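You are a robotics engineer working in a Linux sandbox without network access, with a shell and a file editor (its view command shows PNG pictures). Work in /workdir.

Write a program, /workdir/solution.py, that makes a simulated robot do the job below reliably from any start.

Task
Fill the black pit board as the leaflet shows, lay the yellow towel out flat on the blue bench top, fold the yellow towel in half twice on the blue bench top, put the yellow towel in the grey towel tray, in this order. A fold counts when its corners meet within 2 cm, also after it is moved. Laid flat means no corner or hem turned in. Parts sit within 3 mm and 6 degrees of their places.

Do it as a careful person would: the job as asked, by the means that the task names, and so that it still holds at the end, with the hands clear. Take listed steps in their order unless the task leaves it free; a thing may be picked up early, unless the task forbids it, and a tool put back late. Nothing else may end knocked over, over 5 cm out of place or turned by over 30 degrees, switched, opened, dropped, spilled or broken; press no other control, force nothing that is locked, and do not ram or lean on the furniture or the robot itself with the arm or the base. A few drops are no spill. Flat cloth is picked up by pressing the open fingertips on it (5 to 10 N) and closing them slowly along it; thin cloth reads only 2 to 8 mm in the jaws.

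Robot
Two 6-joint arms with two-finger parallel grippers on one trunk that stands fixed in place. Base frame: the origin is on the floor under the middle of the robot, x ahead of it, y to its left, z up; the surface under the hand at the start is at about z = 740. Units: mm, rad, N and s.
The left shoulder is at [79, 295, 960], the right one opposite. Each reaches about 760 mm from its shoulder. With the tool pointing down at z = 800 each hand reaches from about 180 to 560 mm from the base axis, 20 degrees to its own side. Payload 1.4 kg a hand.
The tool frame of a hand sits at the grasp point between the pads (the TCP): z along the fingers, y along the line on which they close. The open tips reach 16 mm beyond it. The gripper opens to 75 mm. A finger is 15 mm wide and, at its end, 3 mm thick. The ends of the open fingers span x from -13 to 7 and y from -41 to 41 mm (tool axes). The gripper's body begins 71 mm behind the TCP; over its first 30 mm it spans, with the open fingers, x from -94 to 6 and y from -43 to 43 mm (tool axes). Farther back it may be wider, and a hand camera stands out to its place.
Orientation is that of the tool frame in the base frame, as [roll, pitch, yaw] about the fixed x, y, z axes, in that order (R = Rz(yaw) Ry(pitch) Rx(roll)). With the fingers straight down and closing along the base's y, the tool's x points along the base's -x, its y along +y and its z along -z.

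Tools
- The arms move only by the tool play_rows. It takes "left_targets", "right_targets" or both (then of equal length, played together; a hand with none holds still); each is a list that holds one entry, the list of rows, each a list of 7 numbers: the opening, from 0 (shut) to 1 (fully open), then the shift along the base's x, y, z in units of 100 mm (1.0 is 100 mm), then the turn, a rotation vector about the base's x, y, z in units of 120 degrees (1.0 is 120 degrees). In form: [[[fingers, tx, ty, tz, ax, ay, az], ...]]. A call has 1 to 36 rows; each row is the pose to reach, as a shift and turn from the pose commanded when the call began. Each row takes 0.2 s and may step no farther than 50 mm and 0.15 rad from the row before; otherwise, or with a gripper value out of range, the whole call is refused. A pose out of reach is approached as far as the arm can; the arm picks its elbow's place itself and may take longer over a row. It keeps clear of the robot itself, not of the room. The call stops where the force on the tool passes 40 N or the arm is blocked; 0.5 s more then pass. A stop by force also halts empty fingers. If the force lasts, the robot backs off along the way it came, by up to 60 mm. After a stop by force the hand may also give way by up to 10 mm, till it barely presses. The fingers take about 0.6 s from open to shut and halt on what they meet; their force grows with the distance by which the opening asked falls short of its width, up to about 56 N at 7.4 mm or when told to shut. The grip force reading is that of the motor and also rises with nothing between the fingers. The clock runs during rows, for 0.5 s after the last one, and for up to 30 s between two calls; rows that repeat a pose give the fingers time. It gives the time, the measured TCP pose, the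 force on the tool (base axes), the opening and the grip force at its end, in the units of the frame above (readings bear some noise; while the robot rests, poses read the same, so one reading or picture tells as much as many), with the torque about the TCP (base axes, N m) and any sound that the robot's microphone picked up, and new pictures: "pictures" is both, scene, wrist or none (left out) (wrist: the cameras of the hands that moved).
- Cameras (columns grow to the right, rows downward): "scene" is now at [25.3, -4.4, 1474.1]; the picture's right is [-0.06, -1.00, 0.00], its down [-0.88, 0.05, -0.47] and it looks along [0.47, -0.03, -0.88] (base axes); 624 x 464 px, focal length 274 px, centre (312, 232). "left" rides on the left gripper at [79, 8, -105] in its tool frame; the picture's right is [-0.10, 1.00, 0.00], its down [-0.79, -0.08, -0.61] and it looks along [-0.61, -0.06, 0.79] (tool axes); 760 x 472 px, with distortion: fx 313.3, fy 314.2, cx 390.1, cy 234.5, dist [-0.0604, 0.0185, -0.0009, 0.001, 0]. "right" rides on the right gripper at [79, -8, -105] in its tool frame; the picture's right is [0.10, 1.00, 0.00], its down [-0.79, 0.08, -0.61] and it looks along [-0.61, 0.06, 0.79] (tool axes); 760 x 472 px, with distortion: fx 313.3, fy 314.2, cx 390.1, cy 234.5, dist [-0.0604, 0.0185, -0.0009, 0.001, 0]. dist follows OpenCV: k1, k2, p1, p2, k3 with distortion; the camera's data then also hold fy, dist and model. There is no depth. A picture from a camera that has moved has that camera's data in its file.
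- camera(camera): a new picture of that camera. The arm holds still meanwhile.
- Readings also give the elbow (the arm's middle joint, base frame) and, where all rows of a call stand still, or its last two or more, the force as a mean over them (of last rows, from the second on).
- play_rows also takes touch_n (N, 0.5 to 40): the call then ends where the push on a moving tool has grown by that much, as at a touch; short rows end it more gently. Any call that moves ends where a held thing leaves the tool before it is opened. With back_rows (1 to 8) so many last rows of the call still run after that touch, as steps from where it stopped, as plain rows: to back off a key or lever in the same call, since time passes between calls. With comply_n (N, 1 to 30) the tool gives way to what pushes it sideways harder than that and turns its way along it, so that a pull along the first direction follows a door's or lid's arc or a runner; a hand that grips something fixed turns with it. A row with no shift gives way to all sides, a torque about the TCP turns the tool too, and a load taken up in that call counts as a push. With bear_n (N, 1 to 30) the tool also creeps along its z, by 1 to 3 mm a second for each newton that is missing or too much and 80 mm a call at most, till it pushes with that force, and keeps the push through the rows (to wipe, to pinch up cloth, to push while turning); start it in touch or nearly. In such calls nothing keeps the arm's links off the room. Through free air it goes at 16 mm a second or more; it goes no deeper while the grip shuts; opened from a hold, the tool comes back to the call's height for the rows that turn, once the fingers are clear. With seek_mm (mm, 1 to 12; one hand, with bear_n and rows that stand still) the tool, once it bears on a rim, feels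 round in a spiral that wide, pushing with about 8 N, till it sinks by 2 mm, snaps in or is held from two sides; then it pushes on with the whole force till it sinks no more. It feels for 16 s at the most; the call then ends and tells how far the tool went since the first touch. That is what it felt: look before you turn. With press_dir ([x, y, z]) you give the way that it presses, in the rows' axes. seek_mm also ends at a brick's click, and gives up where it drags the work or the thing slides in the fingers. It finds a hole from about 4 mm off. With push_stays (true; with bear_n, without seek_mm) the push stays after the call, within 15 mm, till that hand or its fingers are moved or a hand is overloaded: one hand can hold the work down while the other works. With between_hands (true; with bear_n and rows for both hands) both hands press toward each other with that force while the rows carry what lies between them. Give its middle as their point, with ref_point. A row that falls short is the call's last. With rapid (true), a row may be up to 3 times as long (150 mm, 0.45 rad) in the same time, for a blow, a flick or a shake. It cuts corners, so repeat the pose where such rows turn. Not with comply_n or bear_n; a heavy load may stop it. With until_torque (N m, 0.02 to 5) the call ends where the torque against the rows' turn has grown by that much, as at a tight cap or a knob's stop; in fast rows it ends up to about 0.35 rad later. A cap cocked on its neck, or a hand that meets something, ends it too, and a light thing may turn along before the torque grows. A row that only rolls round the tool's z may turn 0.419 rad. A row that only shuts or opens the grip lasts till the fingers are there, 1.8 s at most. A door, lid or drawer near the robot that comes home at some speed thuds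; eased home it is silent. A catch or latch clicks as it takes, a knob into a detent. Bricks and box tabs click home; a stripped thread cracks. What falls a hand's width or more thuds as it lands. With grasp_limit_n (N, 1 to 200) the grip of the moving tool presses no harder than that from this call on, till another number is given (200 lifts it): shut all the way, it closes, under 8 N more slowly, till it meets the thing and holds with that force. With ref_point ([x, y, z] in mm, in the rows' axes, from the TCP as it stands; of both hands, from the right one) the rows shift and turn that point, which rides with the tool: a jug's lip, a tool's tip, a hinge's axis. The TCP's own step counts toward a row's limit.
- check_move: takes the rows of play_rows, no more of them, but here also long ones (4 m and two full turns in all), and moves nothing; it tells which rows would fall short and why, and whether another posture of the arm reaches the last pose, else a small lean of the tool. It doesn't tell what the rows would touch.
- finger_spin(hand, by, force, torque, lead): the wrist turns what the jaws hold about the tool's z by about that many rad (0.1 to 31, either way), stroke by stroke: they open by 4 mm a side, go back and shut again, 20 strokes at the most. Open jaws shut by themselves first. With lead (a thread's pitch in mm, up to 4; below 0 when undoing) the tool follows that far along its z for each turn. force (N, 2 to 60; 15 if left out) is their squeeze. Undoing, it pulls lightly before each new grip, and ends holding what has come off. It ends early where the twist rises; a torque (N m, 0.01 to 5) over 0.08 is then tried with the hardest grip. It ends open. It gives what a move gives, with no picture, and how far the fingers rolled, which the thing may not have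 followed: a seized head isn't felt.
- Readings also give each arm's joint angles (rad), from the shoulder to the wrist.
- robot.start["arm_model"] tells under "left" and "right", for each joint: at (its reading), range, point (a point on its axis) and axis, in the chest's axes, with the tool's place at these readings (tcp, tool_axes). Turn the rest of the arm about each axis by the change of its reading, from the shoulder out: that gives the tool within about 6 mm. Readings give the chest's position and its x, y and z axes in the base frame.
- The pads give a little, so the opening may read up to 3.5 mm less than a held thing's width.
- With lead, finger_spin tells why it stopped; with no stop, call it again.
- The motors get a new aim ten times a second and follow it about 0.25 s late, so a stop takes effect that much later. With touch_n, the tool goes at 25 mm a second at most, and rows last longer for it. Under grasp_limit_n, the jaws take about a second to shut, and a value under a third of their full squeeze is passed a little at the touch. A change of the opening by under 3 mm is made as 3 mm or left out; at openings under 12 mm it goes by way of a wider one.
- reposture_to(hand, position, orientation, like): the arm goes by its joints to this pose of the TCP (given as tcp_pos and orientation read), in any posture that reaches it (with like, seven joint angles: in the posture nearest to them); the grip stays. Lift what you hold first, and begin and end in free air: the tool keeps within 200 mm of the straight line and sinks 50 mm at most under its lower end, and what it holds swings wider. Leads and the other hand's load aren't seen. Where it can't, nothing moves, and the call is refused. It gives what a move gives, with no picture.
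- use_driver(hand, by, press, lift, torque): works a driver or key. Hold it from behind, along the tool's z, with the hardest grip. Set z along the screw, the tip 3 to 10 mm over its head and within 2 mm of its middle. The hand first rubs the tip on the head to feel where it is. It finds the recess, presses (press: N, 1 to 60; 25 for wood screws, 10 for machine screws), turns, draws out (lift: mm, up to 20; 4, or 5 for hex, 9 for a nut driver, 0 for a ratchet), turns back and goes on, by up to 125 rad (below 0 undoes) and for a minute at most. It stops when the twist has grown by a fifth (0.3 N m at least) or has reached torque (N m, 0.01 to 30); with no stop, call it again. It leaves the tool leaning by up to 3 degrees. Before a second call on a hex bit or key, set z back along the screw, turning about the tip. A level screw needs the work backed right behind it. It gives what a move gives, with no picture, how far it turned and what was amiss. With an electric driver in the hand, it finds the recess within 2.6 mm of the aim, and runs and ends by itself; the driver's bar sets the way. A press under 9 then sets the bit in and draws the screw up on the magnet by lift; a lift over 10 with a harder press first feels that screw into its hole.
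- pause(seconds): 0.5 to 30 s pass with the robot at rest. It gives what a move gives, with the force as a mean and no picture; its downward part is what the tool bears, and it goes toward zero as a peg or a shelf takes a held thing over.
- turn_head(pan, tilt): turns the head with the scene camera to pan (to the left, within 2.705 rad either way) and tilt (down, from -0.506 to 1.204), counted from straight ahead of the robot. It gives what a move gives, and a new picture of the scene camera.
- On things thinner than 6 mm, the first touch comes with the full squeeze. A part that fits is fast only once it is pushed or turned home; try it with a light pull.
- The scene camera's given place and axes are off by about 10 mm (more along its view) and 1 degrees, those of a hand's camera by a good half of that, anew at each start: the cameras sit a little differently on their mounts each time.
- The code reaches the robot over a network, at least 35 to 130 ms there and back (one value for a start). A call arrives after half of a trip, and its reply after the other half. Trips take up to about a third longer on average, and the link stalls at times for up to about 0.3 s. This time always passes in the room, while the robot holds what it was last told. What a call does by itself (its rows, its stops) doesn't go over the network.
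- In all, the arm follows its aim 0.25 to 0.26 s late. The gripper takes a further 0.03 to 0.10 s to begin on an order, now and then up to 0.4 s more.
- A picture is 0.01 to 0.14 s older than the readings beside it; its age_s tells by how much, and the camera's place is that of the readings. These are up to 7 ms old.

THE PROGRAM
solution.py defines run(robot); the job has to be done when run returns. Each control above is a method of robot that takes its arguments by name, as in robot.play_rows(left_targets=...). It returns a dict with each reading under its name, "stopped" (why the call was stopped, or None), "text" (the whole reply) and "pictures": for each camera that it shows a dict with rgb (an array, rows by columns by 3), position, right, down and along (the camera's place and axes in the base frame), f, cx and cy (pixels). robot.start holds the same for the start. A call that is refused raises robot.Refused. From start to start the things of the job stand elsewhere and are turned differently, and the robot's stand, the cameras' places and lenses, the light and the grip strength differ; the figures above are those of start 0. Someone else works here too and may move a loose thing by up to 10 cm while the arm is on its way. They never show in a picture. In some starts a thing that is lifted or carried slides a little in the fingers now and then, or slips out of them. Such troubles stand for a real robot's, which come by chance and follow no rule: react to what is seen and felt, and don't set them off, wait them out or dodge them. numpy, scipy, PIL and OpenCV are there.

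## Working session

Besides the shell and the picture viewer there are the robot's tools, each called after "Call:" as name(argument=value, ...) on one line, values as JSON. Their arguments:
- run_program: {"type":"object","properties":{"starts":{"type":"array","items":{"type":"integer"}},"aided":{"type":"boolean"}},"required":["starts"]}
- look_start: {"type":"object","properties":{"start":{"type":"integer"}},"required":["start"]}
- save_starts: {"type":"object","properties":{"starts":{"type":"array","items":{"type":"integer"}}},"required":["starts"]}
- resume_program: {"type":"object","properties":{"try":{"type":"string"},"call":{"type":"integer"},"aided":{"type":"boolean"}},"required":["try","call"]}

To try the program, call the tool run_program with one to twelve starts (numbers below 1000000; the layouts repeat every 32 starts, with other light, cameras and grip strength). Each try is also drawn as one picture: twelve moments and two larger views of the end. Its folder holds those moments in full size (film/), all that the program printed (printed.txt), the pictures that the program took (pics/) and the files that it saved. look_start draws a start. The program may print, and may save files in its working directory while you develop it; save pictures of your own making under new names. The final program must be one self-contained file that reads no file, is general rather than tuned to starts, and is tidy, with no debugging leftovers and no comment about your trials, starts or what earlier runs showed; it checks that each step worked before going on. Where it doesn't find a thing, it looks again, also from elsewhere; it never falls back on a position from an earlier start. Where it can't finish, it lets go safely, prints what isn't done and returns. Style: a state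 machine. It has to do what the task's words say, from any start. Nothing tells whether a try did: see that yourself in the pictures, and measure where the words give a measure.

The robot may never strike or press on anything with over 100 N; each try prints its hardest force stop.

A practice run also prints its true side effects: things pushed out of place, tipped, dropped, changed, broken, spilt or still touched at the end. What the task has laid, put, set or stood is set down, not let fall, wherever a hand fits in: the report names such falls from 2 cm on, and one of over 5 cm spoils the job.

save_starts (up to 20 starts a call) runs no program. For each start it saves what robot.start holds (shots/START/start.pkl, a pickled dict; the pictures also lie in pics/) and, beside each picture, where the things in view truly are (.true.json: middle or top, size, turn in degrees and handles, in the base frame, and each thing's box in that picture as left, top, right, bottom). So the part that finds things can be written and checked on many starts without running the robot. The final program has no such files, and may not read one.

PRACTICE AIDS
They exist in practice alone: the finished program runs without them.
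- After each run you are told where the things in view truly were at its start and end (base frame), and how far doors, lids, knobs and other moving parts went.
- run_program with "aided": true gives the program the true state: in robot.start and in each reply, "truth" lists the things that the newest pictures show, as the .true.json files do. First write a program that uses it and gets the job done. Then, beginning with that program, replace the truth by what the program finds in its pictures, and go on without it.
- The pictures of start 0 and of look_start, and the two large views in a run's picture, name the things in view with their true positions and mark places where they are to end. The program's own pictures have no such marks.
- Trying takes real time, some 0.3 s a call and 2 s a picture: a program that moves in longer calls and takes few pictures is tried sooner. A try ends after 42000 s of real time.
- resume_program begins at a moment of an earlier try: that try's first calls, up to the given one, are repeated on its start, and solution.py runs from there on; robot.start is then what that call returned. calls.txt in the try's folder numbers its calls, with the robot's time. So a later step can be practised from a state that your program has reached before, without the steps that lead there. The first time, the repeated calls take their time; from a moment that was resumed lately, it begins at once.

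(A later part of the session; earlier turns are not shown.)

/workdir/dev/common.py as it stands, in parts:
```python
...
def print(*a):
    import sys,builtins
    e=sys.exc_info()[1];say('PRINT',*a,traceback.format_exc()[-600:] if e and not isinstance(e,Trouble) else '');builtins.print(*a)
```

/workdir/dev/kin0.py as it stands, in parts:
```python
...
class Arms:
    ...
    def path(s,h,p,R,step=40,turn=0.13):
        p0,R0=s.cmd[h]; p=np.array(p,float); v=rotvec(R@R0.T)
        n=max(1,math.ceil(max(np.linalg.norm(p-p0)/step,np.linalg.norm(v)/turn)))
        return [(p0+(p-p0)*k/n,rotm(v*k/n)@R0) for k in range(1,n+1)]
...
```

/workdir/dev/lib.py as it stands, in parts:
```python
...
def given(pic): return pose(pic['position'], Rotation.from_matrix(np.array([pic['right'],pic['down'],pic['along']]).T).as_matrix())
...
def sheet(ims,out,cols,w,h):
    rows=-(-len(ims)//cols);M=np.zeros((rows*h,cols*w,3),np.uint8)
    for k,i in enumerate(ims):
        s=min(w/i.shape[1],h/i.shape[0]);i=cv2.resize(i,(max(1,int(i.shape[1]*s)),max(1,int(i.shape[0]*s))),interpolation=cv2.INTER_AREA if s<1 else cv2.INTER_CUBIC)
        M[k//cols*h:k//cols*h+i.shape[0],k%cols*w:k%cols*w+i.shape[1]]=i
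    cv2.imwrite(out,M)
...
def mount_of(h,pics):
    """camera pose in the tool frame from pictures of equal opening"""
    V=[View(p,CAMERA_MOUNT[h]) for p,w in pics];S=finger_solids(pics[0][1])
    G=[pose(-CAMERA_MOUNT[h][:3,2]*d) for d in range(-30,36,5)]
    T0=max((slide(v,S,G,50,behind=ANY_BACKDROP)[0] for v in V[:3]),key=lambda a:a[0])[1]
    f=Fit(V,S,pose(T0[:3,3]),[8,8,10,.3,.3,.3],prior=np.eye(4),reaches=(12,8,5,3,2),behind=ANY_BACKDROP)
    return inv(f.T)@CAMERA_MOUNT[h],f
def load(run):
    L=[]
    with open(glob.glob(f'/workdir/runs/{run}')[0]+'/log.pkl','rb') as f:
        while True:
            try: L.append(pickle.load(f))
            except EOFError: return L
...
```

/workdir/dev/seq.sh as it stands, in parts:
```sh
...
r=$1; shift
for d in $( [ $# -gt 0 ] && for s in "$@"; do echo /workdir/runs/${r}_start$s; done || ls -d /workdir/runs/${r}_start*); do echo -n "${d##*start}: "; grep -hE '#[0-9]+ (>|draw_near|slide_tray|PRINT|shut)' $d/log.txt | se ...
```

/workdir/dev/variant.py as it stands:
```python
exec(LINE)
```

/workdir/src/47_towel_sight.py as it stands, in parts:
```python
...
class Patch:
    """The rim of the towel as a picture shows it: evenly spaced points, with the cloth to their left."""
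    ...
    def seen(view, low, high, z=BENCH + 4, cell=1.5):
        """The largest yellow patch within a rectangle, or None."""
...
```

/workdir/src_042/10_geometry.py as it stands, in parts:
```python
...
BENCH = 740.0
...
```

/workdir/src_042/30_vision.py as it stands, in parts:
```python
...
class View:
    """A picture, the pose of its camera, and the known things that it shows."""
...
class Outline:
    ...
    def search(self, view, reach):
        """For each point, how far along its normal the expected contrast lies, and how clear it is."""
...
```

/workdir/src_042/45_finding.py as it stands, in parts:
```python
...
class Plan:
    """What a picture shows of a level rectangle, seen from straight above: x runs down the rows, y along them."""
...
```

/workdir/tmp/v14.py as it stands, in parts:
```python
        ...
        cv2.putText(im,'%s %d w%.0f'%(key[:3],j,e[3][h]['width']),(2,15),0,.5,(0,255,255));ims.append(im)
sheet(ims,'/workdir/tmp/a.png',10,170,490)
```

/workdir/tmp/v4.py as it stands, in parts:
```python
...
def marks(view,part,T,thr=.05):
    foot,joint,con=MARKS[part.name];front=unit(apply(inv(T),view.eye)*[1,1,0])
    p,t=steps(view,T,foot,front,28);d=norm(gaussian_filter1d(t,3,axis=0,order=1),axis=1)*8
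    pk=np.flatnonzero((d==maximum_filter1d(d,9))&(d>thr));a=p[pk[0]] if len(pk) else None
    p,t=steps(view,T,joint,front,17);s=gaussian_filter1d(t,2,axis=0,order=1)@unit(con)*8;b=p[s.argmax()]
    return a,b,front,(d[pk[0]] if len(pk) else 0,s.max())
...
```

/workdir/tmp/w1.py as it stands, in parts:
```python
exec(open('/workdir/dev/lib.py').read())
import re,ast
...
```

```bash
cd /workdir && for s in 480 485 488 491 494 499 502 506 507 511; do echo == $s; grep " >\|see_corners\|slide_tray" runs/042_start$s/log.txt | sed 's/see_corners/sc/; s/\.0//g; s/, /,/g' | cut -c1-125 | tail -9; done
```

```text
== 480
4703 973.4 #601 >lay_out area 0.963 sides [288 293 295 288] flaw 8 q01 [[268,157],[227,-129]]
4938 1010.5 #621 >fold area 0.986 sides [292 295 294 296] flaw 7 q01 [[295,149],[243,-138]]
4939 1010.5 #621 sc ([[294,150],[242,-138]],'guess',[[295,149],[243,-138]])
5100 1036.9 #638 sc ([[333,143],[269,-145]],'guess',[[343,143],[290,-149]])
5190 1049.2 #645 >fold_again area 0.506 sides [304 150 301 144] flaw 8 q01 [[337,153],[262,-141]]
5406 1076.7 #661 >stow area 0.257 sides [161 148 146 147] flaw 8 q01 [[333,158],[299,1]]
5445 1091 #669 slide_tray [-2.4 90.8  0. ]
5453 1094.5 #671 >stow area 0.257 sides [161 148 146 147] flaw 8 q01 [[333,158],[299,1]]
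5717 1123.9 #687 >put_tray_back area 0.278 sides [165 152 150 161] flaw 11 q01 [[400,-161],[395,-327]]
== 485
1037 366.7 #298 >lay_out area 0.363 sides [173 265 170 127] flaw 25 q01 [[503,-58],[423,-212]]
1197 394.4 #313 >lay_out area 0.633 sides [337 281 186 238] flaw 38 q01 [[290,57],[436,-247]]
1367 420.6 #328 >lay_out area 0.655 sides [326 290 196 232] flaw 32 q01 [[316,131],[362,-192]]
1593 455.3 #348 >fold area 0.987 sides [294 295 295 294] flaw 6 q01 [[318,117],[319,-177]]
1594 455.3 #348 sc ([[317,117],[318,-177]],'guess',[[318,117],[319,-177]])
1733 482.4 #365 sc ([[354,239],[354,-55]],'guess',[[365,238],[367,-58]])
1796 493.6 #372 >fold_again area 0.511 sides [304 149 302 148] flaw 10 q01 [[353,249],[351,-55]]
2014 524.1 #388 >stow area 0.270 sides [160 155 151 151] flaw 12 q01 [[349,249],[350,89]]
2275 556.2 #404 >put_tray_back area 0.296 sides [163 162 156 167] flaw 15 q01 [[471,-255],[496,-416]]
== 488
2095 538 #370 >lay_out area 0.777 sides [256 254 235 306] flaw 29 q01 [[277,53],[324,-199]]
2406 577.5 #390 >lay_out area 0.729 sides [288 198 279 256] flaw 18 q01 [[301,44],[424,-217]]
2606 613.4 #407 >lay_out area 0.718 sides [288 198 280 248] flaw 17 q01 [[306,49],[424,-215]]
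2836 650 #427 >fold area 0.988 sides [294 292 294 296] flaw 4 q01 [[268,59],[328,-229]]
2837 650 #427 sc ([[268,59],[326,-230]],'guess',[[268,59],[328,-229]])
2967 676.3 #444 sc ([[309,65],[367,-223]],'guess',[[315,70],[375,-220]])
3079 697.7 #451 >fold_again area 0.499 sides [299 148 301 144] flaw 7 q01 [[310,72],[363,-222]]
3208 724.8 #467 >stow area 0.248 sides [154 149 144 144] flaw 6 q01 [[308,64],[338,-87]]
3396 753.3 #483 >put_tray_back area 0.273 sides [163 153 153 153] flaw 9 q01 [[462,-281],[519,-434]]
== 491
1696 509.9 #380 >lay_out area 0.977 sides [290 293 295 294] flaw 6 q01 [[274,27],[284,-263]]
1929 549.9 #400 >fold area 0.974 sides [288 291 296 294] flaw 7 q01 [[306,30],[294,-257]]
1932 549.9 #400 sc ([[306,29],[293,-258]],'guess',[[306,30],[294,-257]])
2112 580.9 #417 sc ([[313,-48],[305,-344]],'guess',[[327,-47],[314,-342]])
2188 592.7 #424 >fold_again area 0.510 sides [300 150 304 146] flaw 7 q01 [[313,-42],[299,-342]]
2418 623.5 #440 >stow area 0.257 sides [156 156 146 145] flaw 10 q01 [[308,-46],[306,-202]]
2459 638 #448 slide_tray [-3.1 85.6  0. ]
2468 641.3 #450 >stow area 0.257 sides [156 156 146 145] flaw 10 q01 [[308,-47],[306,-202]]
2736 669.5 #466 >put_tray_back area 0.288 sides [163 156 160 160] flaw 9 q01 [[457,-310],[493,-469]]
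== 494
2761 639.8 #430 >lay_out area 0.535 sides [298 161 297 154] flaw 16 q01 [[427,54],[433,-244]]
2954 678.2 #450 >fold area 0.999 sides [296 298 296 294] flaw 6 q01 [[290,59],[285,-236]]
2955 678.2 #450 sc ([[289,61],[285,-235]],'guess',[[290,59],[285,-236]])
3063 704.6 #467 sc ([[288,-20],[282,-316]],'guess',[[313,-21],[308,-317]])
3122 716.3 #474 >fold_again area 0.515 sides [302 149 303 151] flaw 11 q01 [[286,-11],[281,-314]]
3268 746.7 #490 >stow area 0.264 sides [160 151 150 150] flaw 10 q01 [[286,-17],[282,-178]]
3295 760.6 #498 slide_tray [-0.9 54.8  0. ]
3303 764.8 #500 >stow area 0.264 sides [160 151 150 150] flaw 10 q01 [[286,-18],[282,-178]]
3572 802.5 #517 >put_tray_back area 0.306 sides [165 167 152 175] flaw 16 q01 [[528,-269],[534,-434]]
== 499
1708 471.4 #329 >lay_out area 0.708 sides [299 176 285 250] flaw 16 q01 [[287,86],[384,-196]]
1988 510.2 #349 >fold area 100 sides [295 295 296 298] flaw 5 q01 [[268,149],[269,-147]]
1989 510.2 #349 sc ([[267,149],[267,-147]],'guess',[[268,149],[269,-147]])
2141 535.4 #366 sc ([[309,152],[302,-145]],'guess',[[316,149],[317,-147]])
2214 546.9 #373 >fold_again area 0.511 sides [302 149 302 148] flaw 8 q01 [[310,158],[295,-143]]
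2429 578 #389 >stow area 0.264 sides [156 155 152 147] flaw 6 q01 [[308,156],[301,0]]
2465 591.5 #397 slide_tray [-0.4 52.5  0. ]
2476 594.9 #399 >stow area 0.264 sides [156 155 152 147] flaw 6 q01 [[307,156],[301,0]]
2795 632.9 #415 >put_tray_back area 0.277 sides [159 161 149 158] flaw 11 q01 [[448,-180],[466,-338]]
== 502
1462 439.8 #334 >lay_out area 0.969 sides [291 299 287 291] flaw 25 q01 [[273,127],[294,-164]]
1694 478.7 #354 >fold area 0.995 sides [295 296 296 295] flaw 6 q01 [[296,115],[298,-180]]
1695 478.7 #354 sc ([[296,116],[298,-179]],'guess',[[296,115],[298,-180]])
1824 505.6 #371 sc ([[287,68],[314,-228]],'guess',[[321,76],[322,-220]])
1904 516.6 #378 >fold_again area 0.515 sides [301 151 301 150] flaw 10 q01 [[284,72],[312,-229]]
2095 543.3 #394 >stow area 0.256 sides [153 155 145 148] flaw 9 q01 [[304,-77],[316,-229]]
2347 574.3 #410 >put_tray_back area 0.296 sides [170 160 156 162] flaw 13 q01 [[393,-321],[405,-490]]
2400 588.6 #418 slide_tray [  0.9 144.    0. ]
2410 592.1 #420 >put_tray_back area 0.292 sides [169 164 152 158] flaw 14 q01 [[397,-176],[405,-344]]
== 506
1628 476.6 #354 >lay_out area 0.980 sides [290 294 296 294] flaw 6 q01 [[263,-144],[249,-434]]
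1835 513.8 #374 >fold area 0.992 sides [296 295 294 296] flaw 6 q01 [[257,-144],[255,-440]]
1836 513.8 #374 sc ([[255,-143],[254,-440]],'guess',[[257,-144],[255,-440]])
2004 540.5 #391 sc ([[324,-152],[330,-446]],'guess',[[353,-144],[351,-440]])
2075 552.3 #398 >fold_again area 0.513 sides [293 148 307 152] flaw 6 q01 [[320,-151],[328,-444]]
2276 583.1 #414 >stow area 0.269 sides [153 157 147 159] flaw 10 q01 [[317,-159],[324,-312]]
2309 597.9 #422 slide_tray [ -0.9 115.7   0. ]
2318 601.1 #424 >stow area 0.269 sides [153 157 147 159] flaw 10 q01 [[317,-159],[324,-312]]
2611 631.6 #440 >put_tray_back area 0.306 sides [166 163 157 172] flaw 13 q01 [[359,-402],[375,-567]]
== 507
1952 569.5 #442 >lay_out area 0.667 sides [321 286 210 215] flaw 34 q01 [[280,295],[433,13]]
2213 609 #462 >fold area 0.987 sides [296 293 295 293] flaw 6 q01 [[303,364],[299,68]]
2214 609 #462 sc ([[302,365],[298,68]],'guess',[[303,364],[299,68]])
2354 635.4 #479 sc ([[316,365],[319,69]],'guess',[[327,364],[323,68]])
2438 646.8 #486 >fold_again area 0.512 sides [303 148 303 149] flaw 8 q01 [[316,372],[312,69]]
2634 673.4 #502 >stow area 0.276 sides [163 157 151 153] flaw 14 q01 [[319,376],[312,213]]
2987 712.4 #518 >put_tray_back area 0.251 sides [140 147 135 176] flaw 9 q01 [[511,-45],[520,-185]]
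3061 726.9 #526 slide_tray [-24.8  52.8   0. ]
3068 731 #528 >put_tray_back area 0.252 sides [141 150 138 170] flaw 9 q01 [[497,3],[500,-138]]
== 511
1455 410.9 #316 >lay_out area 0.981 sides [293 294 294 294] flaw 6 q01 [[299,48],[295,-245]]
1714 454.9 #336 >fold area 0.981 sides [294 293 293 293] flaw 7 q01 [[297,47],[299,-247]]
1715 454.9 #336 sc ([[296,47],[298,-247]],'guess',[[297,47],[299,-247]])
1881 481.9 #353 sc ([[297,164],[308,-128]],'guess',[[320,168],[322,-128]])
1964 493.5 #360 >fold_again area 0.502 sides [301 148 299 146] flaw 8 q01 [[295,171],[304,-130]]
2137 520.2 #376 >stow area 0.261 sides [158 149 144 156] flaw 11 q01 [[294,170],[300,12]]
2456 554.3 #392 >put_tray_back area 0.287 sides [162 163 145 167] flaw 11 q01 [[482,-306],[477,-468]]
2586 567.5 #400 slide_tray [ 4.1 23.4  0. ]
2596 570.9 #402 >put_tray_back area 0.288 sides [159 165 147 167] flaw 11 q01 [[486,-283],[480,-442]]
```

```bash
cd /workdir && python tmp/t41.py 040 041 039 2>&1 | tail -48
```

```text
385 [ 8.  6.  6. 12.  4.  1.] [  6.   3.   4.  -2.   5. -14.] [ -2.  -3.  -2. -14.   1. -15.]
386 [ 11.   7.  14.  -1.   5. -18.] [ 11.   1.   8. -10.  -2. -26.] [-0. -6. -6. -9. -6. -8.]
391 [ 8.  8. -6.  9. -0.  5.] [12.  8.  1.  6.  6. -3.] [ 3.  1.  7. -2.  6. -8.]
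394 [ 11.   7.   8.  -3.  -2. -16.] [  9.   3.  -0. -15.  -6. -30.] [ -2.  -4.  -8. -12.  -4. -14.]
409 [ 5.  7. -2. 16.  4. 10.] [ 6.  8. -5.  8.  1.  0.] [  1.   1.  -3.  -8.  -3. -10.]
419 [ 9.  7. 13.  5.  7.  1.] [ 8.  8.  6. -0.  1. -5.] [-1.  1. -7. -5. -6. -6.]
420 [ 7.  5.  5. 16.  6.  1.] [ 6.  6.  4.  7.  4. -6.] [-1.  1. -1. -8. -2. -7.]
424 [12.  5.  8.  4. 11. -2.] [12.  8.  6. -1.  9. -7.] [ 1.  4. -2. -5. -2. -5.]
425 [10.  7. 12. 13.  7.  1.] [ 9.  5.  5.  5.  0. -7.] [-1. -2. -7. -8. -7. -8.]
427 [12.  4.  9.  9.  6. -6.] [11.  4.  7.  6.  2. -8.] [-1. -0. -3. -3. -4. -2.]
430 [ 8.  6.  8. 11.  4. -2.] [ 8.  2.  4. 10. -3. -4.] [-1. -3. -4. -0. -7. -1.]
435 [ 8.  6. -4.  0. -2. -1.] [  6.   5.  -7.  -6.  -4. -11.] [ -2.  -1.  -3.  -6.  -2. -10.]
438 [15.  6.  5.  9.  8. -1.] [12.  6.  2.  5.  4. -4.] [-3. -0. -3. -4. -4. -3.]
442 [17.  7. 12. -4. 17. -7.] [ 17.  11.   6.  -5.  11. -10.] [-1.  4. -5. -1. -6. -4.]
445 [12.  8. 13.  7. 10. -1.] [12.  7. 12.  3. 11. -6.] [ 1. -1. -1. -4.  1. -5.]
453 [ 3.  6. -6.  4. -1. -1.] [ 4.  7. -6.  1. -4. -3.] [ 1.  1. -0. -3. -3. -2.]
460 [ 8.  5.  8.  8.  3. -2.] [  4.   1.   0.   0.  -8. -13.] [ -4.  -4.  -8.  -8. -11. -11.]
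464 [ 9.  6. 10.  8.  9. -2.] [  5.  -0.   1.  -2.   2. -11.] [ -4.  -6.  -9. -10.  -7.  -9.]
466 [-0.  1.  2.  7.  1. -9.] [ -1.   2.  -5.  -4.  -6. -17.] [ -1.   1.  -7. -11.  -8.  -8.]
468 [ 7.  4.  0. 13.  5.  8.] [ 5.  4. -5. 11. -2.  2.] [-2.  0. -5. -2. -7. -6.]
469 [ 3.  2. -0.  2.  1. -1.] [ 5.  4.  1. -3.  3. -6.] [ 2.  2.  1. -5.  2. -6.]
472 [ 6.  3.  2.  7. -1. -7.] [ 6.  4.  1.  5. -2. -9.] [ 0.  0. -1. -2. -1. -2.]
476 [17.  3. 14.  8.  7. -8.] [10.  3.  9.  6.  2. -6.] [-7. -0. -5. -3. -5.  2.]
bench [ 9.1  5.5  5.8  6.9  4.7 -2.5] [4.1 1.8 6.3 5.3 4.5 6.4]
tray [ 8.   4.8  2.1  1.1  1.1 -9. ] [3.8 2.8 5.  6.4 5.1 7.3]
diff [-1.1 -0.7 -3.7 -5.8 -3.6 -6.5] [2.1 2.7 3.5 3.7 3.7 4.1]
now 0.33675 0.2 18.24934149241018
[0.438, 16.169, -6.0, 1.0, 2.0, 4.0]
[0.438, 16.198, -6.0, 0.0, 1.0, 3.0]
[0.443, 16.073, -5.0, 1.0, 2.0, 4.0]
[0.443, 16.133, -6.0, 0.0, 2.0, 3.0]
[0.443, 16.229, -5.0, 0.0, 0.0, 3.0]
[0.443, 16.329, -6.0, 0.0, 0.0, 3.0]
[0.444, 16.011, -5.0, 0.0, 2.0, 3.0]
[0.444, 16.226, -5.0, 1.0, 1.0, 4.0]
```

```bash
cd /workdir; ls -lt dev | head -50 | awk '{print $6,$7,$8,$9,$5}' | tr '\n' ';'; echo; ls -d src_* ; ls runs | sed 's/_start/ /' | awk '{a[$1]=a[$1]" "$2} END{for(k in a) print k":"a[k]}' | sort | tail -24 | cut -c1-110; cat dev/short.py | head -50
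```

```text
    ;Dec 31 22:48 mock_towel.py 2024;Dec 31 22:39 common.py 2645;Dec 31 19:03 mock.py 4359;Dec 31 19:03 towel_log.py 2974;Dec 31 19:03 short.py 1766;Dec 31 19:03 short40.py 1329;Dec 31 18:54 sub.py 430;Dec 31 16:49 states.py 2033;Dec 31 16:47 seq.sh 639;Dec 31 14:28 tl.sh 305;Dec 31 11:24 ex11.py 1206;Dec 31 10:19 build.sh 494;Dec 31 09:55 heads.py 1304;Dec 31 09:54 corner_stats.py 1848;Dec 31 09:54 towel_story.py 1009;Dec 31 05:42 lab.py 1459;Dec 31 05:18 queue.txt 0;Dec 31 04:55 tips.py 748;Dec 31 04:16 variant.py 11;Dec 31 02:33 dry.py 1600;Dec 31 02:26 crops.py 930;Dec 31 01:58 state.py 1032;Dec 31 01:53 pinches.py 672;Dec 31 01:27 lab_fold.py 1782;Dec 31 01:27 ex10.py 2699;Dec 30 23:45 ex9.py 508;Dec 30 23:40 pics.py 663;Dec 30 23:38 show.sh 228;Dec 30 23:00 hook.py 852;Dec 30 22:56 fake.py 2180;Dec 30 22:48 ex8.py 1205;Dec 30 21:58 ex7.py 5550;Dec 30 21:55 story.py 929;Dec 30 21:32 ex6.py 4291;Dec 30 21:27 lib.py 3487;Dec 30 18:24 ex5.py 2307;Dec 30 17:57 ex4.py 278;Dec 30 14:40 ex3.py 1178;Dec 30 14:40 kin0.py 3661;Dec 30 14:27 ex2.py 1209;Dec 30 14:26 mont.py 695;Dec 30 14:20 ex1.py 1350;
src_038
src_039
src_040
src_040b
src_041
src_042
019: 1
020: 1
021: 1
022: 1
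023: 1
024: 1
025: 1
026: 1
027: 1
028: 1
029: 1
030: 1
031: 1
032: 1
033: 1
034: 1
035: 259 264 273 278
036: 320 321 323 324 325 328 329 337 340 342 347 350
037: 1 2
038: 352 353 354 356 359 361 369 372 377 378 379 382
039: 384 385 386 390 391 394 397 400 401 404 409 411
040: 419 420 421 424 425 427 430 435 436 438 442 445
041: 453 460 463 464 466 468 469 471 472 475 476 479
042: 480 482 485 488 491 494 497 499 502 506 507 511
DROP={460:(0,(-45,-2,35)),463:(2,None),466:(4,(45,0,30)),469:(6,None),471:(3,(7,-5,38)),472:(5,(12,-20,55))}
SPOIL={476:1,479:1,453:1,463:2}
STROKES_ALLOWED,SETBACKS_ALLOWED=(17 if START in SPOIL else 12),10
if START in DROP: UNCOVERINGS_ALLOWED=1
_lower=Handler.lower
def _drop(H,arm,goal):
    k,where=DROP.get(START,(None,None));p=arm.held
    if k is not None and p is H.scene.parts[k]:
        del DROP[START]
        if where:
            base=apply(inv(H.scene.board.T),(goal@arm.hold)[:3,3]);to=np.array(where,float)+[0,0,PLATE]
            if k in(3,5): to[:2]+=base[:2]
            H.rig.settle({arm:shifted(goal,UP*45)},tries=1);H.rig.settle({arm:shifted(goal,H.scene.board.T[:3,:3]@(to-base))},tries=1)
        H.rig.grip({arm:p.width+12},grasp_limit_n=200);H.rig.lift({arm:UP*(p.clear if isinstance(p,Pen) else 30)});H.rig.grip({arm:0});H.rig.hand_view(arm)
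        raise Trouble('DROPPED')
    return _lower(H,arm,goal)
Handler.lower=_drop
def _where(H,r,p):
    B=H.scene.board.T
    return p.name,'seat' if p.seat is not None else None if p.T is None else (p.floor,apply(inv(B),p.middle()).round(),round(p.T[2,2],1)),[(apply(inv(B),t['centre']).round(),t['tilt']) for t in _LAST[0].get('truth',[]) if t['name'].endswith(p.name)]
traced(Handler,'search_board',_where);traced(Spreader,'shake_out')
_give=Job.give_up
def _skip(J):
    if J.stage==J.find_part and J.part:
        say('SKIPPED',J.part.name);J.free_hands();J.scene.parts.remove(J.part);J.setbacks=J.mover.misses=0;return J.find_part
    return _give(J)
_skip.__name__='give_up';Job.give_up=_skip
_see=Job.see_towel
def _spoil(J):
    r=_see(J)
    if SPOIL.get(START)==J.folds: del SPOIL[START];say('SPOIL');return J.shake_out
    return r
_spoil.__name__='see_towel';Job.see_towel=_spoil
```

```bash
cd /workdir && cat dev/lab.py dev/lab_fold.py | cut -c1-240; for r in 026 027 028 029 030 031 032 033 034; do echo == $r; ls runs/${r}_start1 | tr '\n' ' '; grep -ai "stow\|STACK\|stack" runs/${r}_start1/log.txt 2>/dev/null | cut -c1-200 | tail -5; done 2>&1 | cut -c1-220 | tail -50
```

```text
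def run(robot):
  try:
    G=globals();G['robot']=robot
    q=open('/workdir/dev/queue.txt').read().split('\n');open('/workdir/dev/queue.txt','w').write('\n'.join(q[1:]));G['LINE']=q[0];say('LINE',LINE)
    exec(compile(open('/workdir/dev/variant.py').read(),'variant','exec'),G)
  except Exception: say(traceback.format_exc())
def restore(run,folds=0,way=None):
    global J,F,S,K,L,R
    st=pickle.load(open(f'/workdir/runs/{run}/state.pkl','rb'));J=Job(robot);F=J.folder;S=J.scene;K=F.stroker;L,R=J.arms['left'],J.arms['right']
    for h,d in st['arms'].items(): J.arms[h].__dict__.update(d);J.arms[h].opening=J.arms[h].width
    J.rig.head_error,S.bench.T,S.board.T,J.frame=st['head'],st['bench'],st['board'],st['frame'];J.folds,J.way=folds,way;J.stage=J.see_towel
def seated(*names):
    for p in S.parts:
        if any(n in p.name for n in names): p.seat=pose(p.seats[0])
def seat(name):
    J.survey();p=[p for p in S.parts if name in p.name][0];J.handler.inspect(p,J.handler.picker(p));J.handler.seat(J.handler.fetch(p))
def steps(n):
    for _ in range(n):
        s=J.see_towel()
        if s==J.put_tray_back: break
        s()
    else: J.see_towel()
    peek(J.handler.by_nearness(S.towel.middle)[0],S.towel.middle-[40,0,0])
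def peek(a,target):
    room=J.mover.room(a)
    for T in J.mover.viewpoints(a,target,(200,260,330),leans=(30,45,60)):
        if room(T)>25: J.rig.play({a:J.mover.way(a,T,20)},rest=1,trust=.5);return J.rig.hand_view(a)
METHOD={1:'M',2:'M'};TUNE={}
def _fold_strokes(self,quad,k,nth):
    m=METHOD[nth];p0,p1,q1,q0=(quad[(k+i)%4] for i in range(4));w=norm(p1-p0);z=2 if nth==1 else 7
    inset=45 if m=='M' else 30
    lines=[]
    for share in ((inset/w,1-inset/w) if nth==1 else (0.5,)):
        a,b=p0+share*(p1-p0),q0+share*(q1-q0);n=unit(b-a);Ln=norm(b-a);hd=bearing(n)+(0 if m=='X' else math.pi/2)
        if m=='M':
            keys=[(0,0),(-45,95),(-100,165),(-50,143),(-5,128),(40,98),(80,55),(105,20),(125,14)] if nth==1 else [(0,0),(-70,100),(-160,175),(-90,150),(-20,125),(40,92),(85,50),(110,22),(130,16)]
            lines.append([Stop((a+b)/2+n*s+UP*(h+z),hd) for s,h in keys])
        else:
            s0,s1=(14,Ln-45) if m=='C' else (12,Ln-45)
            keys=[(s0,0)]+[((s0+s1)/2-(s1-s0)/2*math.cos(t),95*math.sin(t)+14*t/math.pi) for t in np.radians([35,70,110,145,180])]
            lines.append([Stop(a+n*s+UP*(h+z),hd) for s,h in keys])
    return lines
def _manner(nth): return Manner(40 if nth==1 else 50,20,10,12)
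def plan_fold(self,quad,nth):
    plans=[];A=list(self.arms.values());sides=norm(sides_of(quad),axis=1)
    for k in range(4):
        if nth==2 and sides[k]>sides.mean(): continue
        lines=_fold_strokes(self,quad,k,nth)
        if nth==1:
            if abs(lines[0][0].point[1]-lines[1][0].point[1])<100: continue
            lines.sort(key=lambda l:-l[0].point[1]);options=[dict(zip(A,lines))]
        else: options=[{a:lines[0]} for a in A]
        for o in options:
            p=self.stroker.plan(o,_manner(nth))
            if p: plans.append((p[0]+(2*unit(lines[0][-1].point-lines[0][0].point)[1] if nth==2 else unit(lines[0][-1].point-lines[0][0].point)[0]),p[1],k))
    return min(plans,key=lambda p:p[0],default=None)
Folder.plan_fold=plan_fold
== 026
calls.txt film film.png log.pkl log.txt pics printed.txt solution.py == 027
calls.txt film film.png log.pkl log.txt pics printed.txt solution.py  159 275.3 #13 RESULT C(t=72,d=26,opening=36,lean=20,roll=-55);STOW() [[293, 13, 15], [118, -30, 3], [278, 9, 3], [282, 5, 10]] GAP 181 flat 181
 463 309.1 #27 STOWED [[-9, -125, 50], [-191, -186, 7], [-15, -137, 31], [-17, -142, 46]] GAP 197 flat 192
== 028
calls.txt film film.png log.pkl log.txt pics printed.txt solution.py  230 278.1 #14 RESULT C(t=72,d=36,opening=44,lean=25,roll=-55,anchor=1,pre=9);STOW() [[292, 9, 14], [275, 11, 22], [283, 10, 3], [290, 7, 8]] GAP 21 fl
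 431 308.6 #30 STOWED [[-85, -184, 19], [-105, -176, 25], [-75, -180, 7], [-76, -187, 13]] GAP 35 flat 31
== 029
calls.txt film film.png log.pkl log.txt pics printed.txt solution.py  671 311.9 #15 STOWED ('rel', [[-24, -27, 6], [-21, -16, 11], [-45, -10, 17]], 'GAP 49 flat 46')
== 030
calls.txt film film.png log.pkl log.txt pics printed.txt solution.py == 031
calls.txt film film.png log.pkl log.txt pics printed.txt solution.py == 032
calls.txt film film.png log.pkl log.txt pics printed.txt solution.py == 033
calls.txt film film.png log.pkl log.txt pics printed.txt solution.py == 034
calls.txt film film.png log.pkl log.txt pics printed.txt solution.py  424 303.8 #56 >stow area 0.277 sides [161 153 147 164] flaw 12 q01 [[313,199],[317,38]] | open 0.27 at [325,185,3] rel [[-14,1,4],[-4,9,14],[4,-6,21]]
```

```bash
cd /workdir && for s in 494 499 507; do grep -n "" runs/042_start$s/log.txt | tail -22 | grep -a "shut\|carry\|lifted\| >\|letgo" | cut -d: -f2- | cut -c1-170; echo; done
```

```text
3086 707.8 #469 carry ([('l', [316, -35, 19], array([ 4., -1.,  1.]), 3.7), ('r', [301, -291, 17], array([ 1., -1.,  1.]), 4.1)], '')
3093 708.6 #470 letgo [('l', [315, -34, 18], 3.7), ('r', [301, -291, 16], 4.1)] 
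3122 716.3 #474 >fold_again area 0.515 sides [302 149 303 151] flaw 11 q01 [[286,-11],[281,-314]]
3186 731.5 #481 shut END [('r', [362, -288], '-1/25/9', '-1/25/-35', 'miss', [1, 0, 1], [4, -4, -2], 8.2)] was 
3194 732.9 #482 lifted [(3.7, [362, -289, 32])] 
3232 738.5 #485 carry ([('r', [363, -54, 23], array([-1.,  0.,  6.]), 3.7)], '')
3241 739.4 #486 letgo [('r', [363, -53, 25], 3.7)] 
3268 746.7 #490 >stow area 0.264 sides [160 151 150 150] flaw 10 q01 [[286,-17],[282,-178]]
3289 757.1 #496 letgo [('r', [497, -340, 11], 2.7)] 
3303 764.8 #500 >stow area 0.264 sides [160 151 150 150] flaw 10 q01 [[286,-18],[282,-178]]
3363 776.6 #507 shut STACK [('r', [363, -139], '0/25/15', '-2/25/0', 'miss', [0, 2, 1], [-1, 3, -2], 13.3)] was 
3377 778.0 #508 lifted [(12.9, [359, -137, 35])] 
3496 789.4 #512 carry ([('r', [607, -383, 23], array([5., 7., 2.]), 11.6)], '')
3508 790.5 #513 letgo [('r', [610, -383, 25], 11.2)] 
3572 802.5 #517 >put_tray_back area 0.306 sides [165 167 152 175] flaw 16 q01 [[528,-269],[534,-434]]

2184 539.4 #369 letgo [('l', [338, 138, 17], 3.6), ('r', [321, -117, 17], 3.6)] 
2214 546.9 #373 >fold_again area 0.511 sides [302 149 302 148] flaw 8 q01 [[310,158],[295,-143]]
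2302 563.2 #380 shut END [('l', [376, -116], '-3/35/9', '-3/35/-45', 'miss', [0, -1, 2], [1, -8, -1], 6.8)] was 
2314 564.5 #381 lifted [(6.8, [377, -116, 22])] 
2384 570.5 #384 carry ([('l', [384, 118, 24], array([ 1.,  1., -1.]), 5.2)], '')
2393 571.2 #385 letgo [('l', [385, 118, 24], 5.2)] 
2429 578.0 #389 >stow area 0.264 sides [156 155 152 147] flaw 6 q01 [[308,156],[301,0]]
2457 588.2 #395 letgo [('r', [521, -143, 8], 2.8)] 
2476 594.9 #399 >stow area 0.264 sides [156 155 152 147] flaw 6 q01 [[307,156],[301,0]]
2561 607.4 #406 shut STACK [('r', [385, 39], '0/15/15', '5/15/0', 'miss', [0, 1, 1], [7, 3, 4], 8.8)] was 
2579 608.8 #407 lifted [(8.8, [392, 42, 33])] 
2668 616.0 #410 carry ([('r', [536, -297, 22], array([3., 5., 6.]), 8.4)], '')
2678 616.8 #411 letgo [('r', [537, -296, 23], 8.4)] 
2795 632.9 #415 >put_tray_back area 0.277 sides [159 161 149 158] flaw 11 q01 [[448,-180],[466,-338]]

2386 638.4 #481 carry ([('l', [345, 361, 17], array([ 1., -0.,  1.]), 3.7), ('r', [337, 95, 18], array([2., 1., 3.]), 3.7)], '')
2398 639.4 #482 letgo [('l', [345, 361, 17], 3.7), ('r', [338, 96, 19], 3.7)] 
2438 646.8 #486 >fold_again area 0.512 sides [303 148 303 149] flaw 8 q01 [[316,372],[312,69]]
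2498 658.0 #493 shut END [('l', [392, 99], '-1/25/9', '-1/25/-55', 'miss', [0, -1, -2], [1, -5, -5], 5.5)] was 
2514 659.4 #494 lifted [(5.5, [391, 101, 24])] 
2583 665.2 #497 carry ([('l', [393, 333, 23], array([ 1., -0.,  2.]), 5.5)], '')
2593 666.1 #498 letgo [('l', [394, 333, 25], 5.5)] 
2634 673.4 #502 >stow area 0.276 sides [163 157 151 153] flaw 14 q01 [[319,376],[312,213]]
2762 690.3 #509 shut STACK [('r', [394, 254], '2/35/15', '4/35/0', 'miss', [2, 1, 5], [11, 9, 7], 8.5)] was 
2782 691.7 #510 lifted [(8.5, [405, 264, 32])] 
2887 699.5 #513 carry ([('r', [592, -137, 24], array([ 8., 14.,  1.]), 8.1)], '')
2899 700.6 #514 letgo [('r', [595, -140, 27], 7.8)] 
2987 712.4 #518 >put_tray_back area 0.251 sides [140 147 135 176] flaw 9 q01 [[511,-45],[520,-185]]
3040 723.6 #524 letgo [('r', [485, -98, 20], 2.6)] 
3068 731.0 #528 >put_tray_back area 0.252 sides [141 150 138 170] flaw 9 q01 [[497,3],[500,-138]]
```

```bash
cd /workdir && cat > tmp/w3.py <<'E'
exec(open('/workdir/dev/lib.py').read())
import re
ims=[]
for s in sys.argv[2:]:
    run='%s_start%s'%(sys.argv[1],s);L=load(run);lines=open('/workdir/runs/'+run+'/log.txt').read().split('\n')
    for key in ('>fold_again','>stow','>put_tray_back'):
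        ls=[l for l in lines if key in l]
        if not ls: ims.append(np.zeros((10,10,3),np.uint8));continue
        l=ls[0] if key=='>put_tray_back' else ls[-1];n=int(re.search(r'#(\d+)',l).group(1));p=L[n-1][2]['pictures']['scene'];v=View(p,given(p))
        P=Patch.seen(v,np.array([200,-700,0.]),np.array([800,600,0.]));m=P.middle
        h=170 if key=='>fold_again' else 125
        pl=Plan(v,m-h,m+h,BENCH+8,h/200);im=cv2.remap(p['rgb'],pl.uv.astype(np.float32),None,cv2.INTER_CUBIC)[::-1,::-1,::-1].copy();cv2.putText(im,s,(4,22),0,.8,(0,0,255),2);ims.append(im)
sheet(ims,'/workdir/tmp/a.png',6,266,266)
E
python tmp/w3.py 042 480 485 488 491 494 499 502 506 507 511
```

```text
(no output)
```

View /workdir/tmp/a.png

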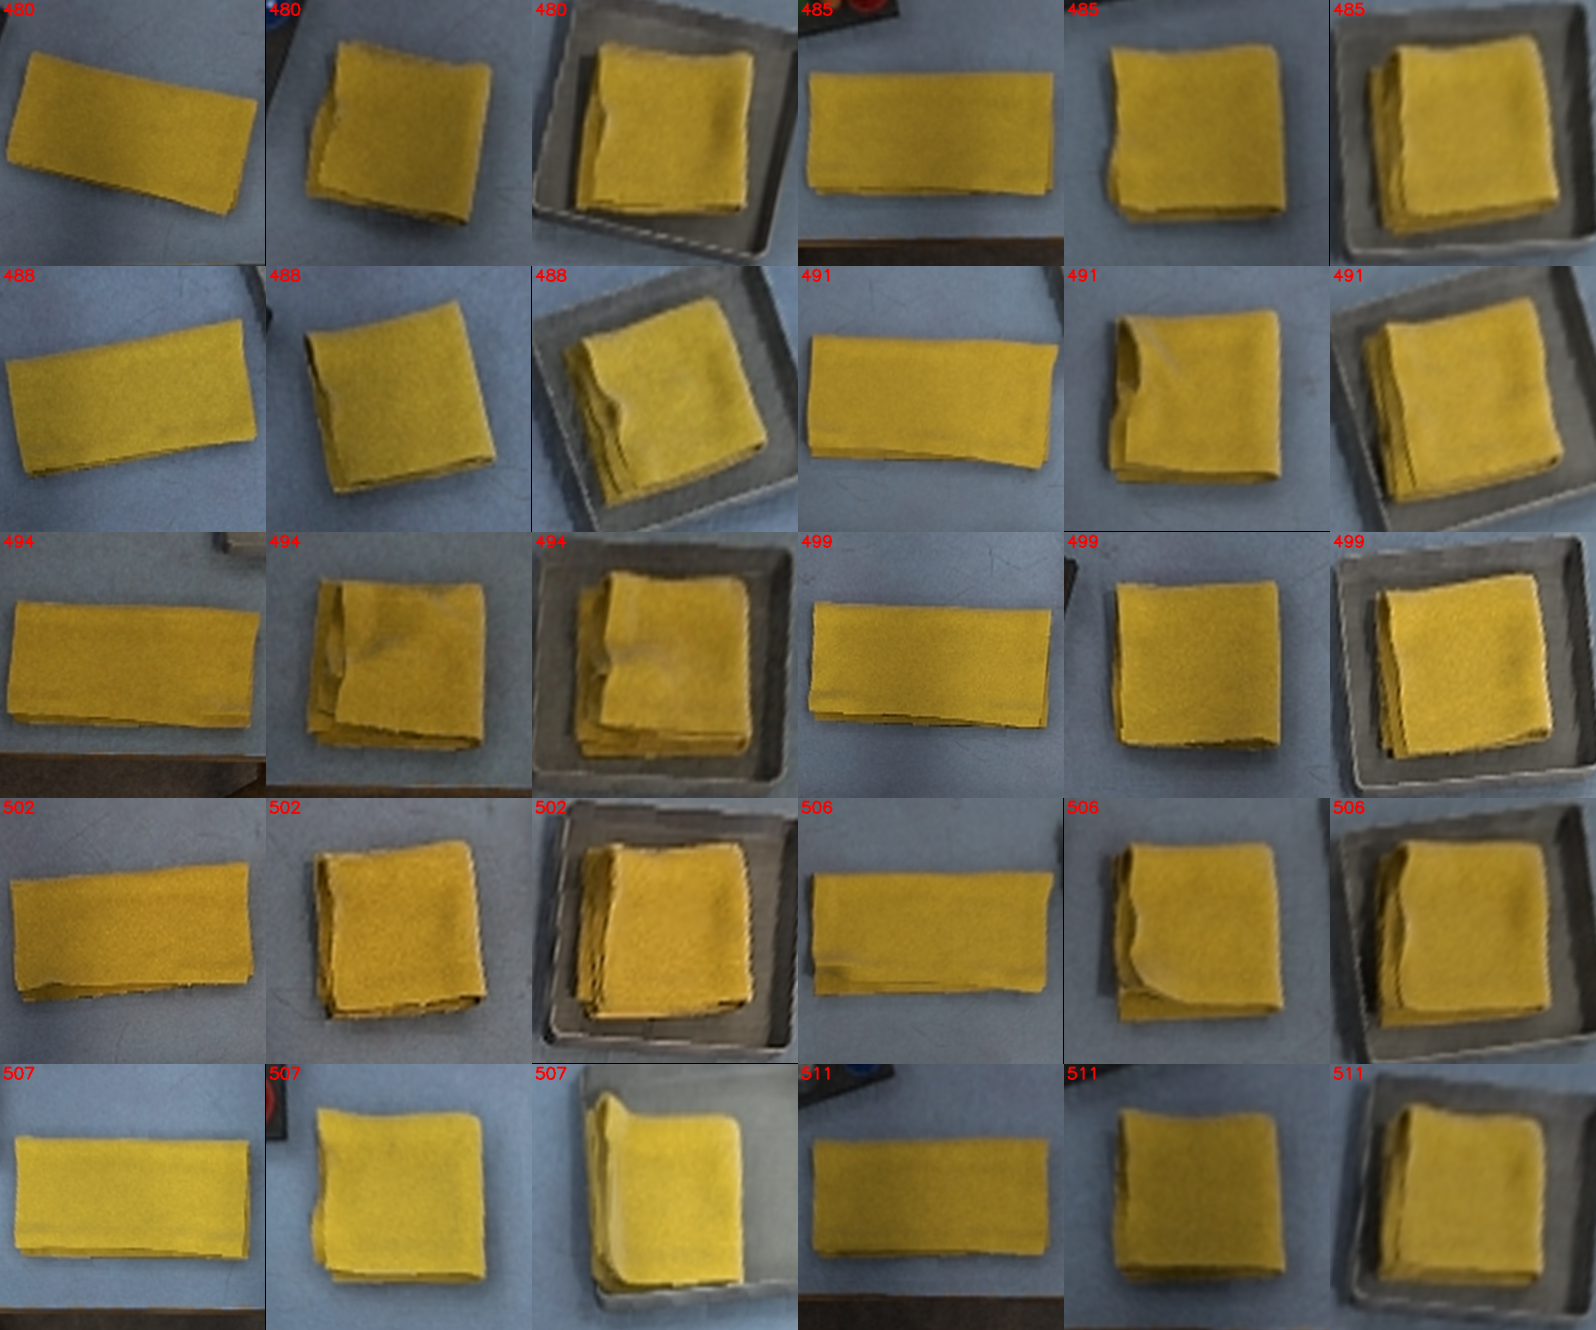

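```bash
cd /workdir && cat > tmp/w4.py <<'E'
"""dataset of second folds and stows with truth per call"""
exec(open('/workdir/dev/lib.py').read())
import re
D=[]
for d in sorted(sum((glob.glob('/workdir/runs/%s_*'%r) for r in sys.argv[2:]),[])):
    if not os.path.exists(d+'/log.txt'): continue
    lines=open(d+'/log.txt').read().split('\n');marks=[(int(re.search(r'#(\d+)',l).group(1)),l.split(' >')[1].split()[0],l) for l in lines if ' >' in l]
    if not any(m[1]=='fold_again' for m in marks): continue
    L=load(os.path.basename(d))
    for (n,s,l),(n2,s2,l2) in zip(marks,marks[1:]):
        if s in('fold','fold_again','stow'):
            seq=[]
            for k in range(n,n2+1):
                c,kw,r,st=L[k-1];t=[t for t in r.get('truth',[]) if t['name']=='yellow towel'];tr=[t for t in r.get('truth',[]) if t['name']=='grey towel tray']
                seq.append(dict(k=k,c=c,kw=kw,st=st,corners=np.array(t[0]['own_corners']) if t else None,tray=tr[0] if tr else None,pics=r.get('pictures',{}),time=r.get('time'),text=r.get('text')))
            D.append(dict(run=os.path.basename(d),state=s,next=s2,seq=seq,lines=[x for x in lines if (m:=re.search(r'#(\d+)',x)) and n<=int(m.group(1))<=n2]))
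    del L
pickle.dump(D,open(sys.argv[1],'wb'));print(len(D))
E
python tmp/w4.py tmp/folds.pkl 038 039 040 041; ls -la tmp/folds.pkl; diff <(sed -n '/def second_fold/,/def finishing/p' src_038/80_towel.py) <(sed -n '/def second_fold/,/def finishing/p' src/80_towel.py); diff <(sed -n '/def second_fold/,/def finishing/p' src_040/80_towel.py) <(sed -n '/def second_fold/,/def finishing/p' src/80_towel.py) | head -20; grep -n "^END\|^STACK\|^DRAWING_H\|^DRAWING_R\|^CORNER_OFF" src_0{38,39,40,41}/80_towel.py
```

```text
138
-rw-r--r-- 1 agent agent 775120152 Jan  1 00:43 tmp/folds.pkl
1,10c1,14
<     def second_fold(self, strip, way):
<         """The Route for carrying one end of the strip over onto the other."""
<         lead, other = ((strip[1] + strip[2]) / 2, (strip[0] + strip[3]) / 2)[::way]
<         along = unit(other - lead)
<         stops = scoop(lead, -along, END)
<         start, goal = at_height(stops[1].point, BENCH), other - 43 * along + 4 * unit(strip[0] - strip[3])
<         for angle in np.radians([35, 70, 110, 145, 180]):
<             point = start + (goal - start) * (1 - math.cos(angle)) / 2 + UP * (7 + 100 * math.sin(angle) + 4.5 * angle)
<             stops.append(Stop(point, stops[0].heading, min(rad(55), 0.4 * angle)))
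<         return self.stroker.solo([(0, stops)], END)
---
>     def second_fold(self, strip):
>         """The Route for carrying the strip's right end over onto the left one, after drawing it aside if need be."""
>         lead, other = (strip[1] + strip[2]) / 2, (strip[0] + strip[3]) / 2
>         along, choices = unit(other - lead), []
>         taking = scoop(lead, -along, END)
>         start, goal = at_height(taking[1].point, BENCH), other - 40 * along + 3.5 * unit(strip[0] - strip[3])
>         for roll, draw in ((55, 0), (45, 0), (35, 0), (45, 50), (35, 50), (35, 100), (35, 150)):
>             stops = [Stop(start - draw * along + UP * 22, taking[0].heading, taking[1].roll)] * (draw > 0)
>             for angle in np.radians([35, 70, 110, 145, 180]):
>                 point = start + (goal - start) * (1 - math.cos(angle)) / 2 - draw * along
>                 height = 7 + 100 * math.sin(angle) + 4.5 * angle
>                 stops.append(Stop(point + UP * height, taking[0].heading, min(rad(roll), 0.4 * angle)))
>             choices.append(((55 - roll) / 5 + draw / 15, taking + stops))
>         return self.stroker.solo(choices, END)
12,26c16,35
<     def stowing(self, stack, way):
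<         """The Route for lifting the stack by its open side, near its corners, and laying it into the tray."""
<         corner, nose = stack[:2][::way]
<         outward = unit(np.cross(sides_of(stack)[0], UP))
<         taking = scoop(corner + 57 * unit(nose - corner), outward, STACK)
<         start, choices = at_height(taking[1].point, BENCH), []
<         taking += [Stop(start - s * outward + UP * z, taking[0].heading, rad(-42)) for s, z in ((0, 75), (45, 140))]
<         middle, turn = self.scene.tray.spot()
<         for quarter, askew, roll in itertools.product((-1, 0, 1), (0, -15, 15), (50, 63, 38)):
<             swing = wrap(turn - bearing(outward), math.pi / 2) + quarter * math.pi / 2 + rad(askew)
<             goal, heading = middle + rz(swing) @ (start - stack.mean(0)), taking[0].heading + swing
<             laying = [Stop(goal - s * rz(swing) @ outward + UP * z, heading, rad(-roll)) for s, z in STACK_LAYING]
<             halfway = at_height((taking[-1].point + laying[0].point) / 2, BENCH + 185)
<             stops = taking + [Stop(halfway, heading - swing / 2, rad(-roll))] + laying
<             choices.append((abs(swing) + abs(askew) / 30 + abs(roll - 50) / 25, stops))
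---
>     def stowing(self, stack):
>         """The Route for taking the stack by its nose and drawing it over the rim into the tray.
> 
>         The stack trails and never hangs, and the upright hand leaves its upper layers slack: so they do not shift.
>         """
>         outward, start = unit(np.cross(sides_of(stack)[1], UP)), stack.mean(0)
>         taking = scoop((stack[1] + stack[2]) / 2, outward, STACK)
>         (tips, heading, _), (middle, turn), choices = taking[1], self.scene.tray.spot(), []
>         lead, direct = (tips - start) @ outward, bearing(middle - start)
>         for quarter, askew, steering in itertools.product((-1, 0, 1), (0, -10, 10, -20, 20), (1, 0.6, 0.2)):
>             swing = wrap(turn - direct, math.pi / 2) + quarter * math.pi / 2 + rad(askew)
>             final, ease = level(direct + swing), norm(middle - start) / 3
>             track, bearings = curve(start, start + ease * outward, middle - ease * final, middle + 5 * final)
>             turns = wrap(bearings - bearing(outward))
>             turns += (1 - steering) * (np.linspace(0, turns[-1], len(turns)) - turns)
>             heights = np.r_[0, np.full(len(turns) - 3, DRAWING_HEIGHT), 40, 20]
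>             points = track + lead * np.array([level(way) for way in bearings]) + np.outer(heights, UP)
>             stops = taking + list(map(Stop, points[1:], heading + turns[1:], -np.radians(DRAWING_ROLLS)))
>             if abs(swing) < rad(70):
>                 choices.append((abs(swing) * 1.5 + abs(askew) / 15 + 1.5 * (1 - steering), stops))
29c38
<     def finishing(self, strip, way):
---
>     def finishing(self, strip):
6c6
<         start, goal = at_height(taking[1].point, BENCH), other - 42 * along + 2 * unit(strip[0] - strip[3])
---
>         start, goal = at_height(taking[1].point, BENCH), other - 40 * along + 3.5 * unit(strip[0] - strip[3])
src_038/80_towel.py:5:END = Manner(openings=(44, 8), rolls=(9, 9), lean=25, bite=(5.2, 12), release=26)
src_038/80_towel.py:6:STACK = Manner(openings=(56, 16), rolls=(15, 32), lean=15, bite=(6.5, 20), release=34)
src_038/80_towel.py:14:STACK_LAYING = ((125, 175), (92, 139), (42, 99), (8, 54), (0, 28))
src_039/80_towel.py:5:END = Manner(openings=(44, 8), rolls=(9, 9), lean=25, bite=(5.2, 12), release=26)
src_039/80_towel.py:6:STACK = Manner(openings=(56, 16), rolls=(15, 32), lean=15, bite=(6.5, 20), release=34)
src_039/80_towel.py:19:CORNER_OFFSETS = np.array([[-0.5, 8.5, 0], [-9.5, 8.5, 0]])
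src_039/80_towel.py:20:DRAWING_HEIGHT = 52
src_040/80_towel.py:5:END = Manner(openings=(44, 8), rolls=(9, 9), lean=25, bite=(3.2, 12), release=26)
src_040/80_towel.py:6:STACK = Manner(openings=(56, 16), rolls=(15, 32), lean=15, bite=(6.5, 20), release=34)
src_040/80_towel.py:20:CORNER_OFFSETS = np.array([[1.5, 6.5, 0], [-11.5, 6.5, 0]])
src_040/80_towel.py:21:DRAWING_HEIGHT = 52
src_040/80_towel.py:22:DRAWING_ROLLS = (32, 16, 0, 0, 0, 0, 0, 0)
src_041/80_towel.py:6:END = Manner(openings=(44, 8), rolls=(9, 9), lean=25, bite=(3.2, 12), release=26)
src_041/80_towel.py:7:STACK = Manner(openings=(56, 16), rolls=(15, 32), lean=15, bite=(6.5, 20), release=34)
src_041/80_towel.py:22:CORNER_OFFSETS = np.array([[-3.0, 5.5, 0], [-14.0, 5.5, 0]])
src_041/80_towel.py:23:DRAWING_HEIGHT = 52
src_041/80_towel.py:24:DRAWING_ROLLS = (32, 16, 0, 0, 0, 0, 0, 0)
```

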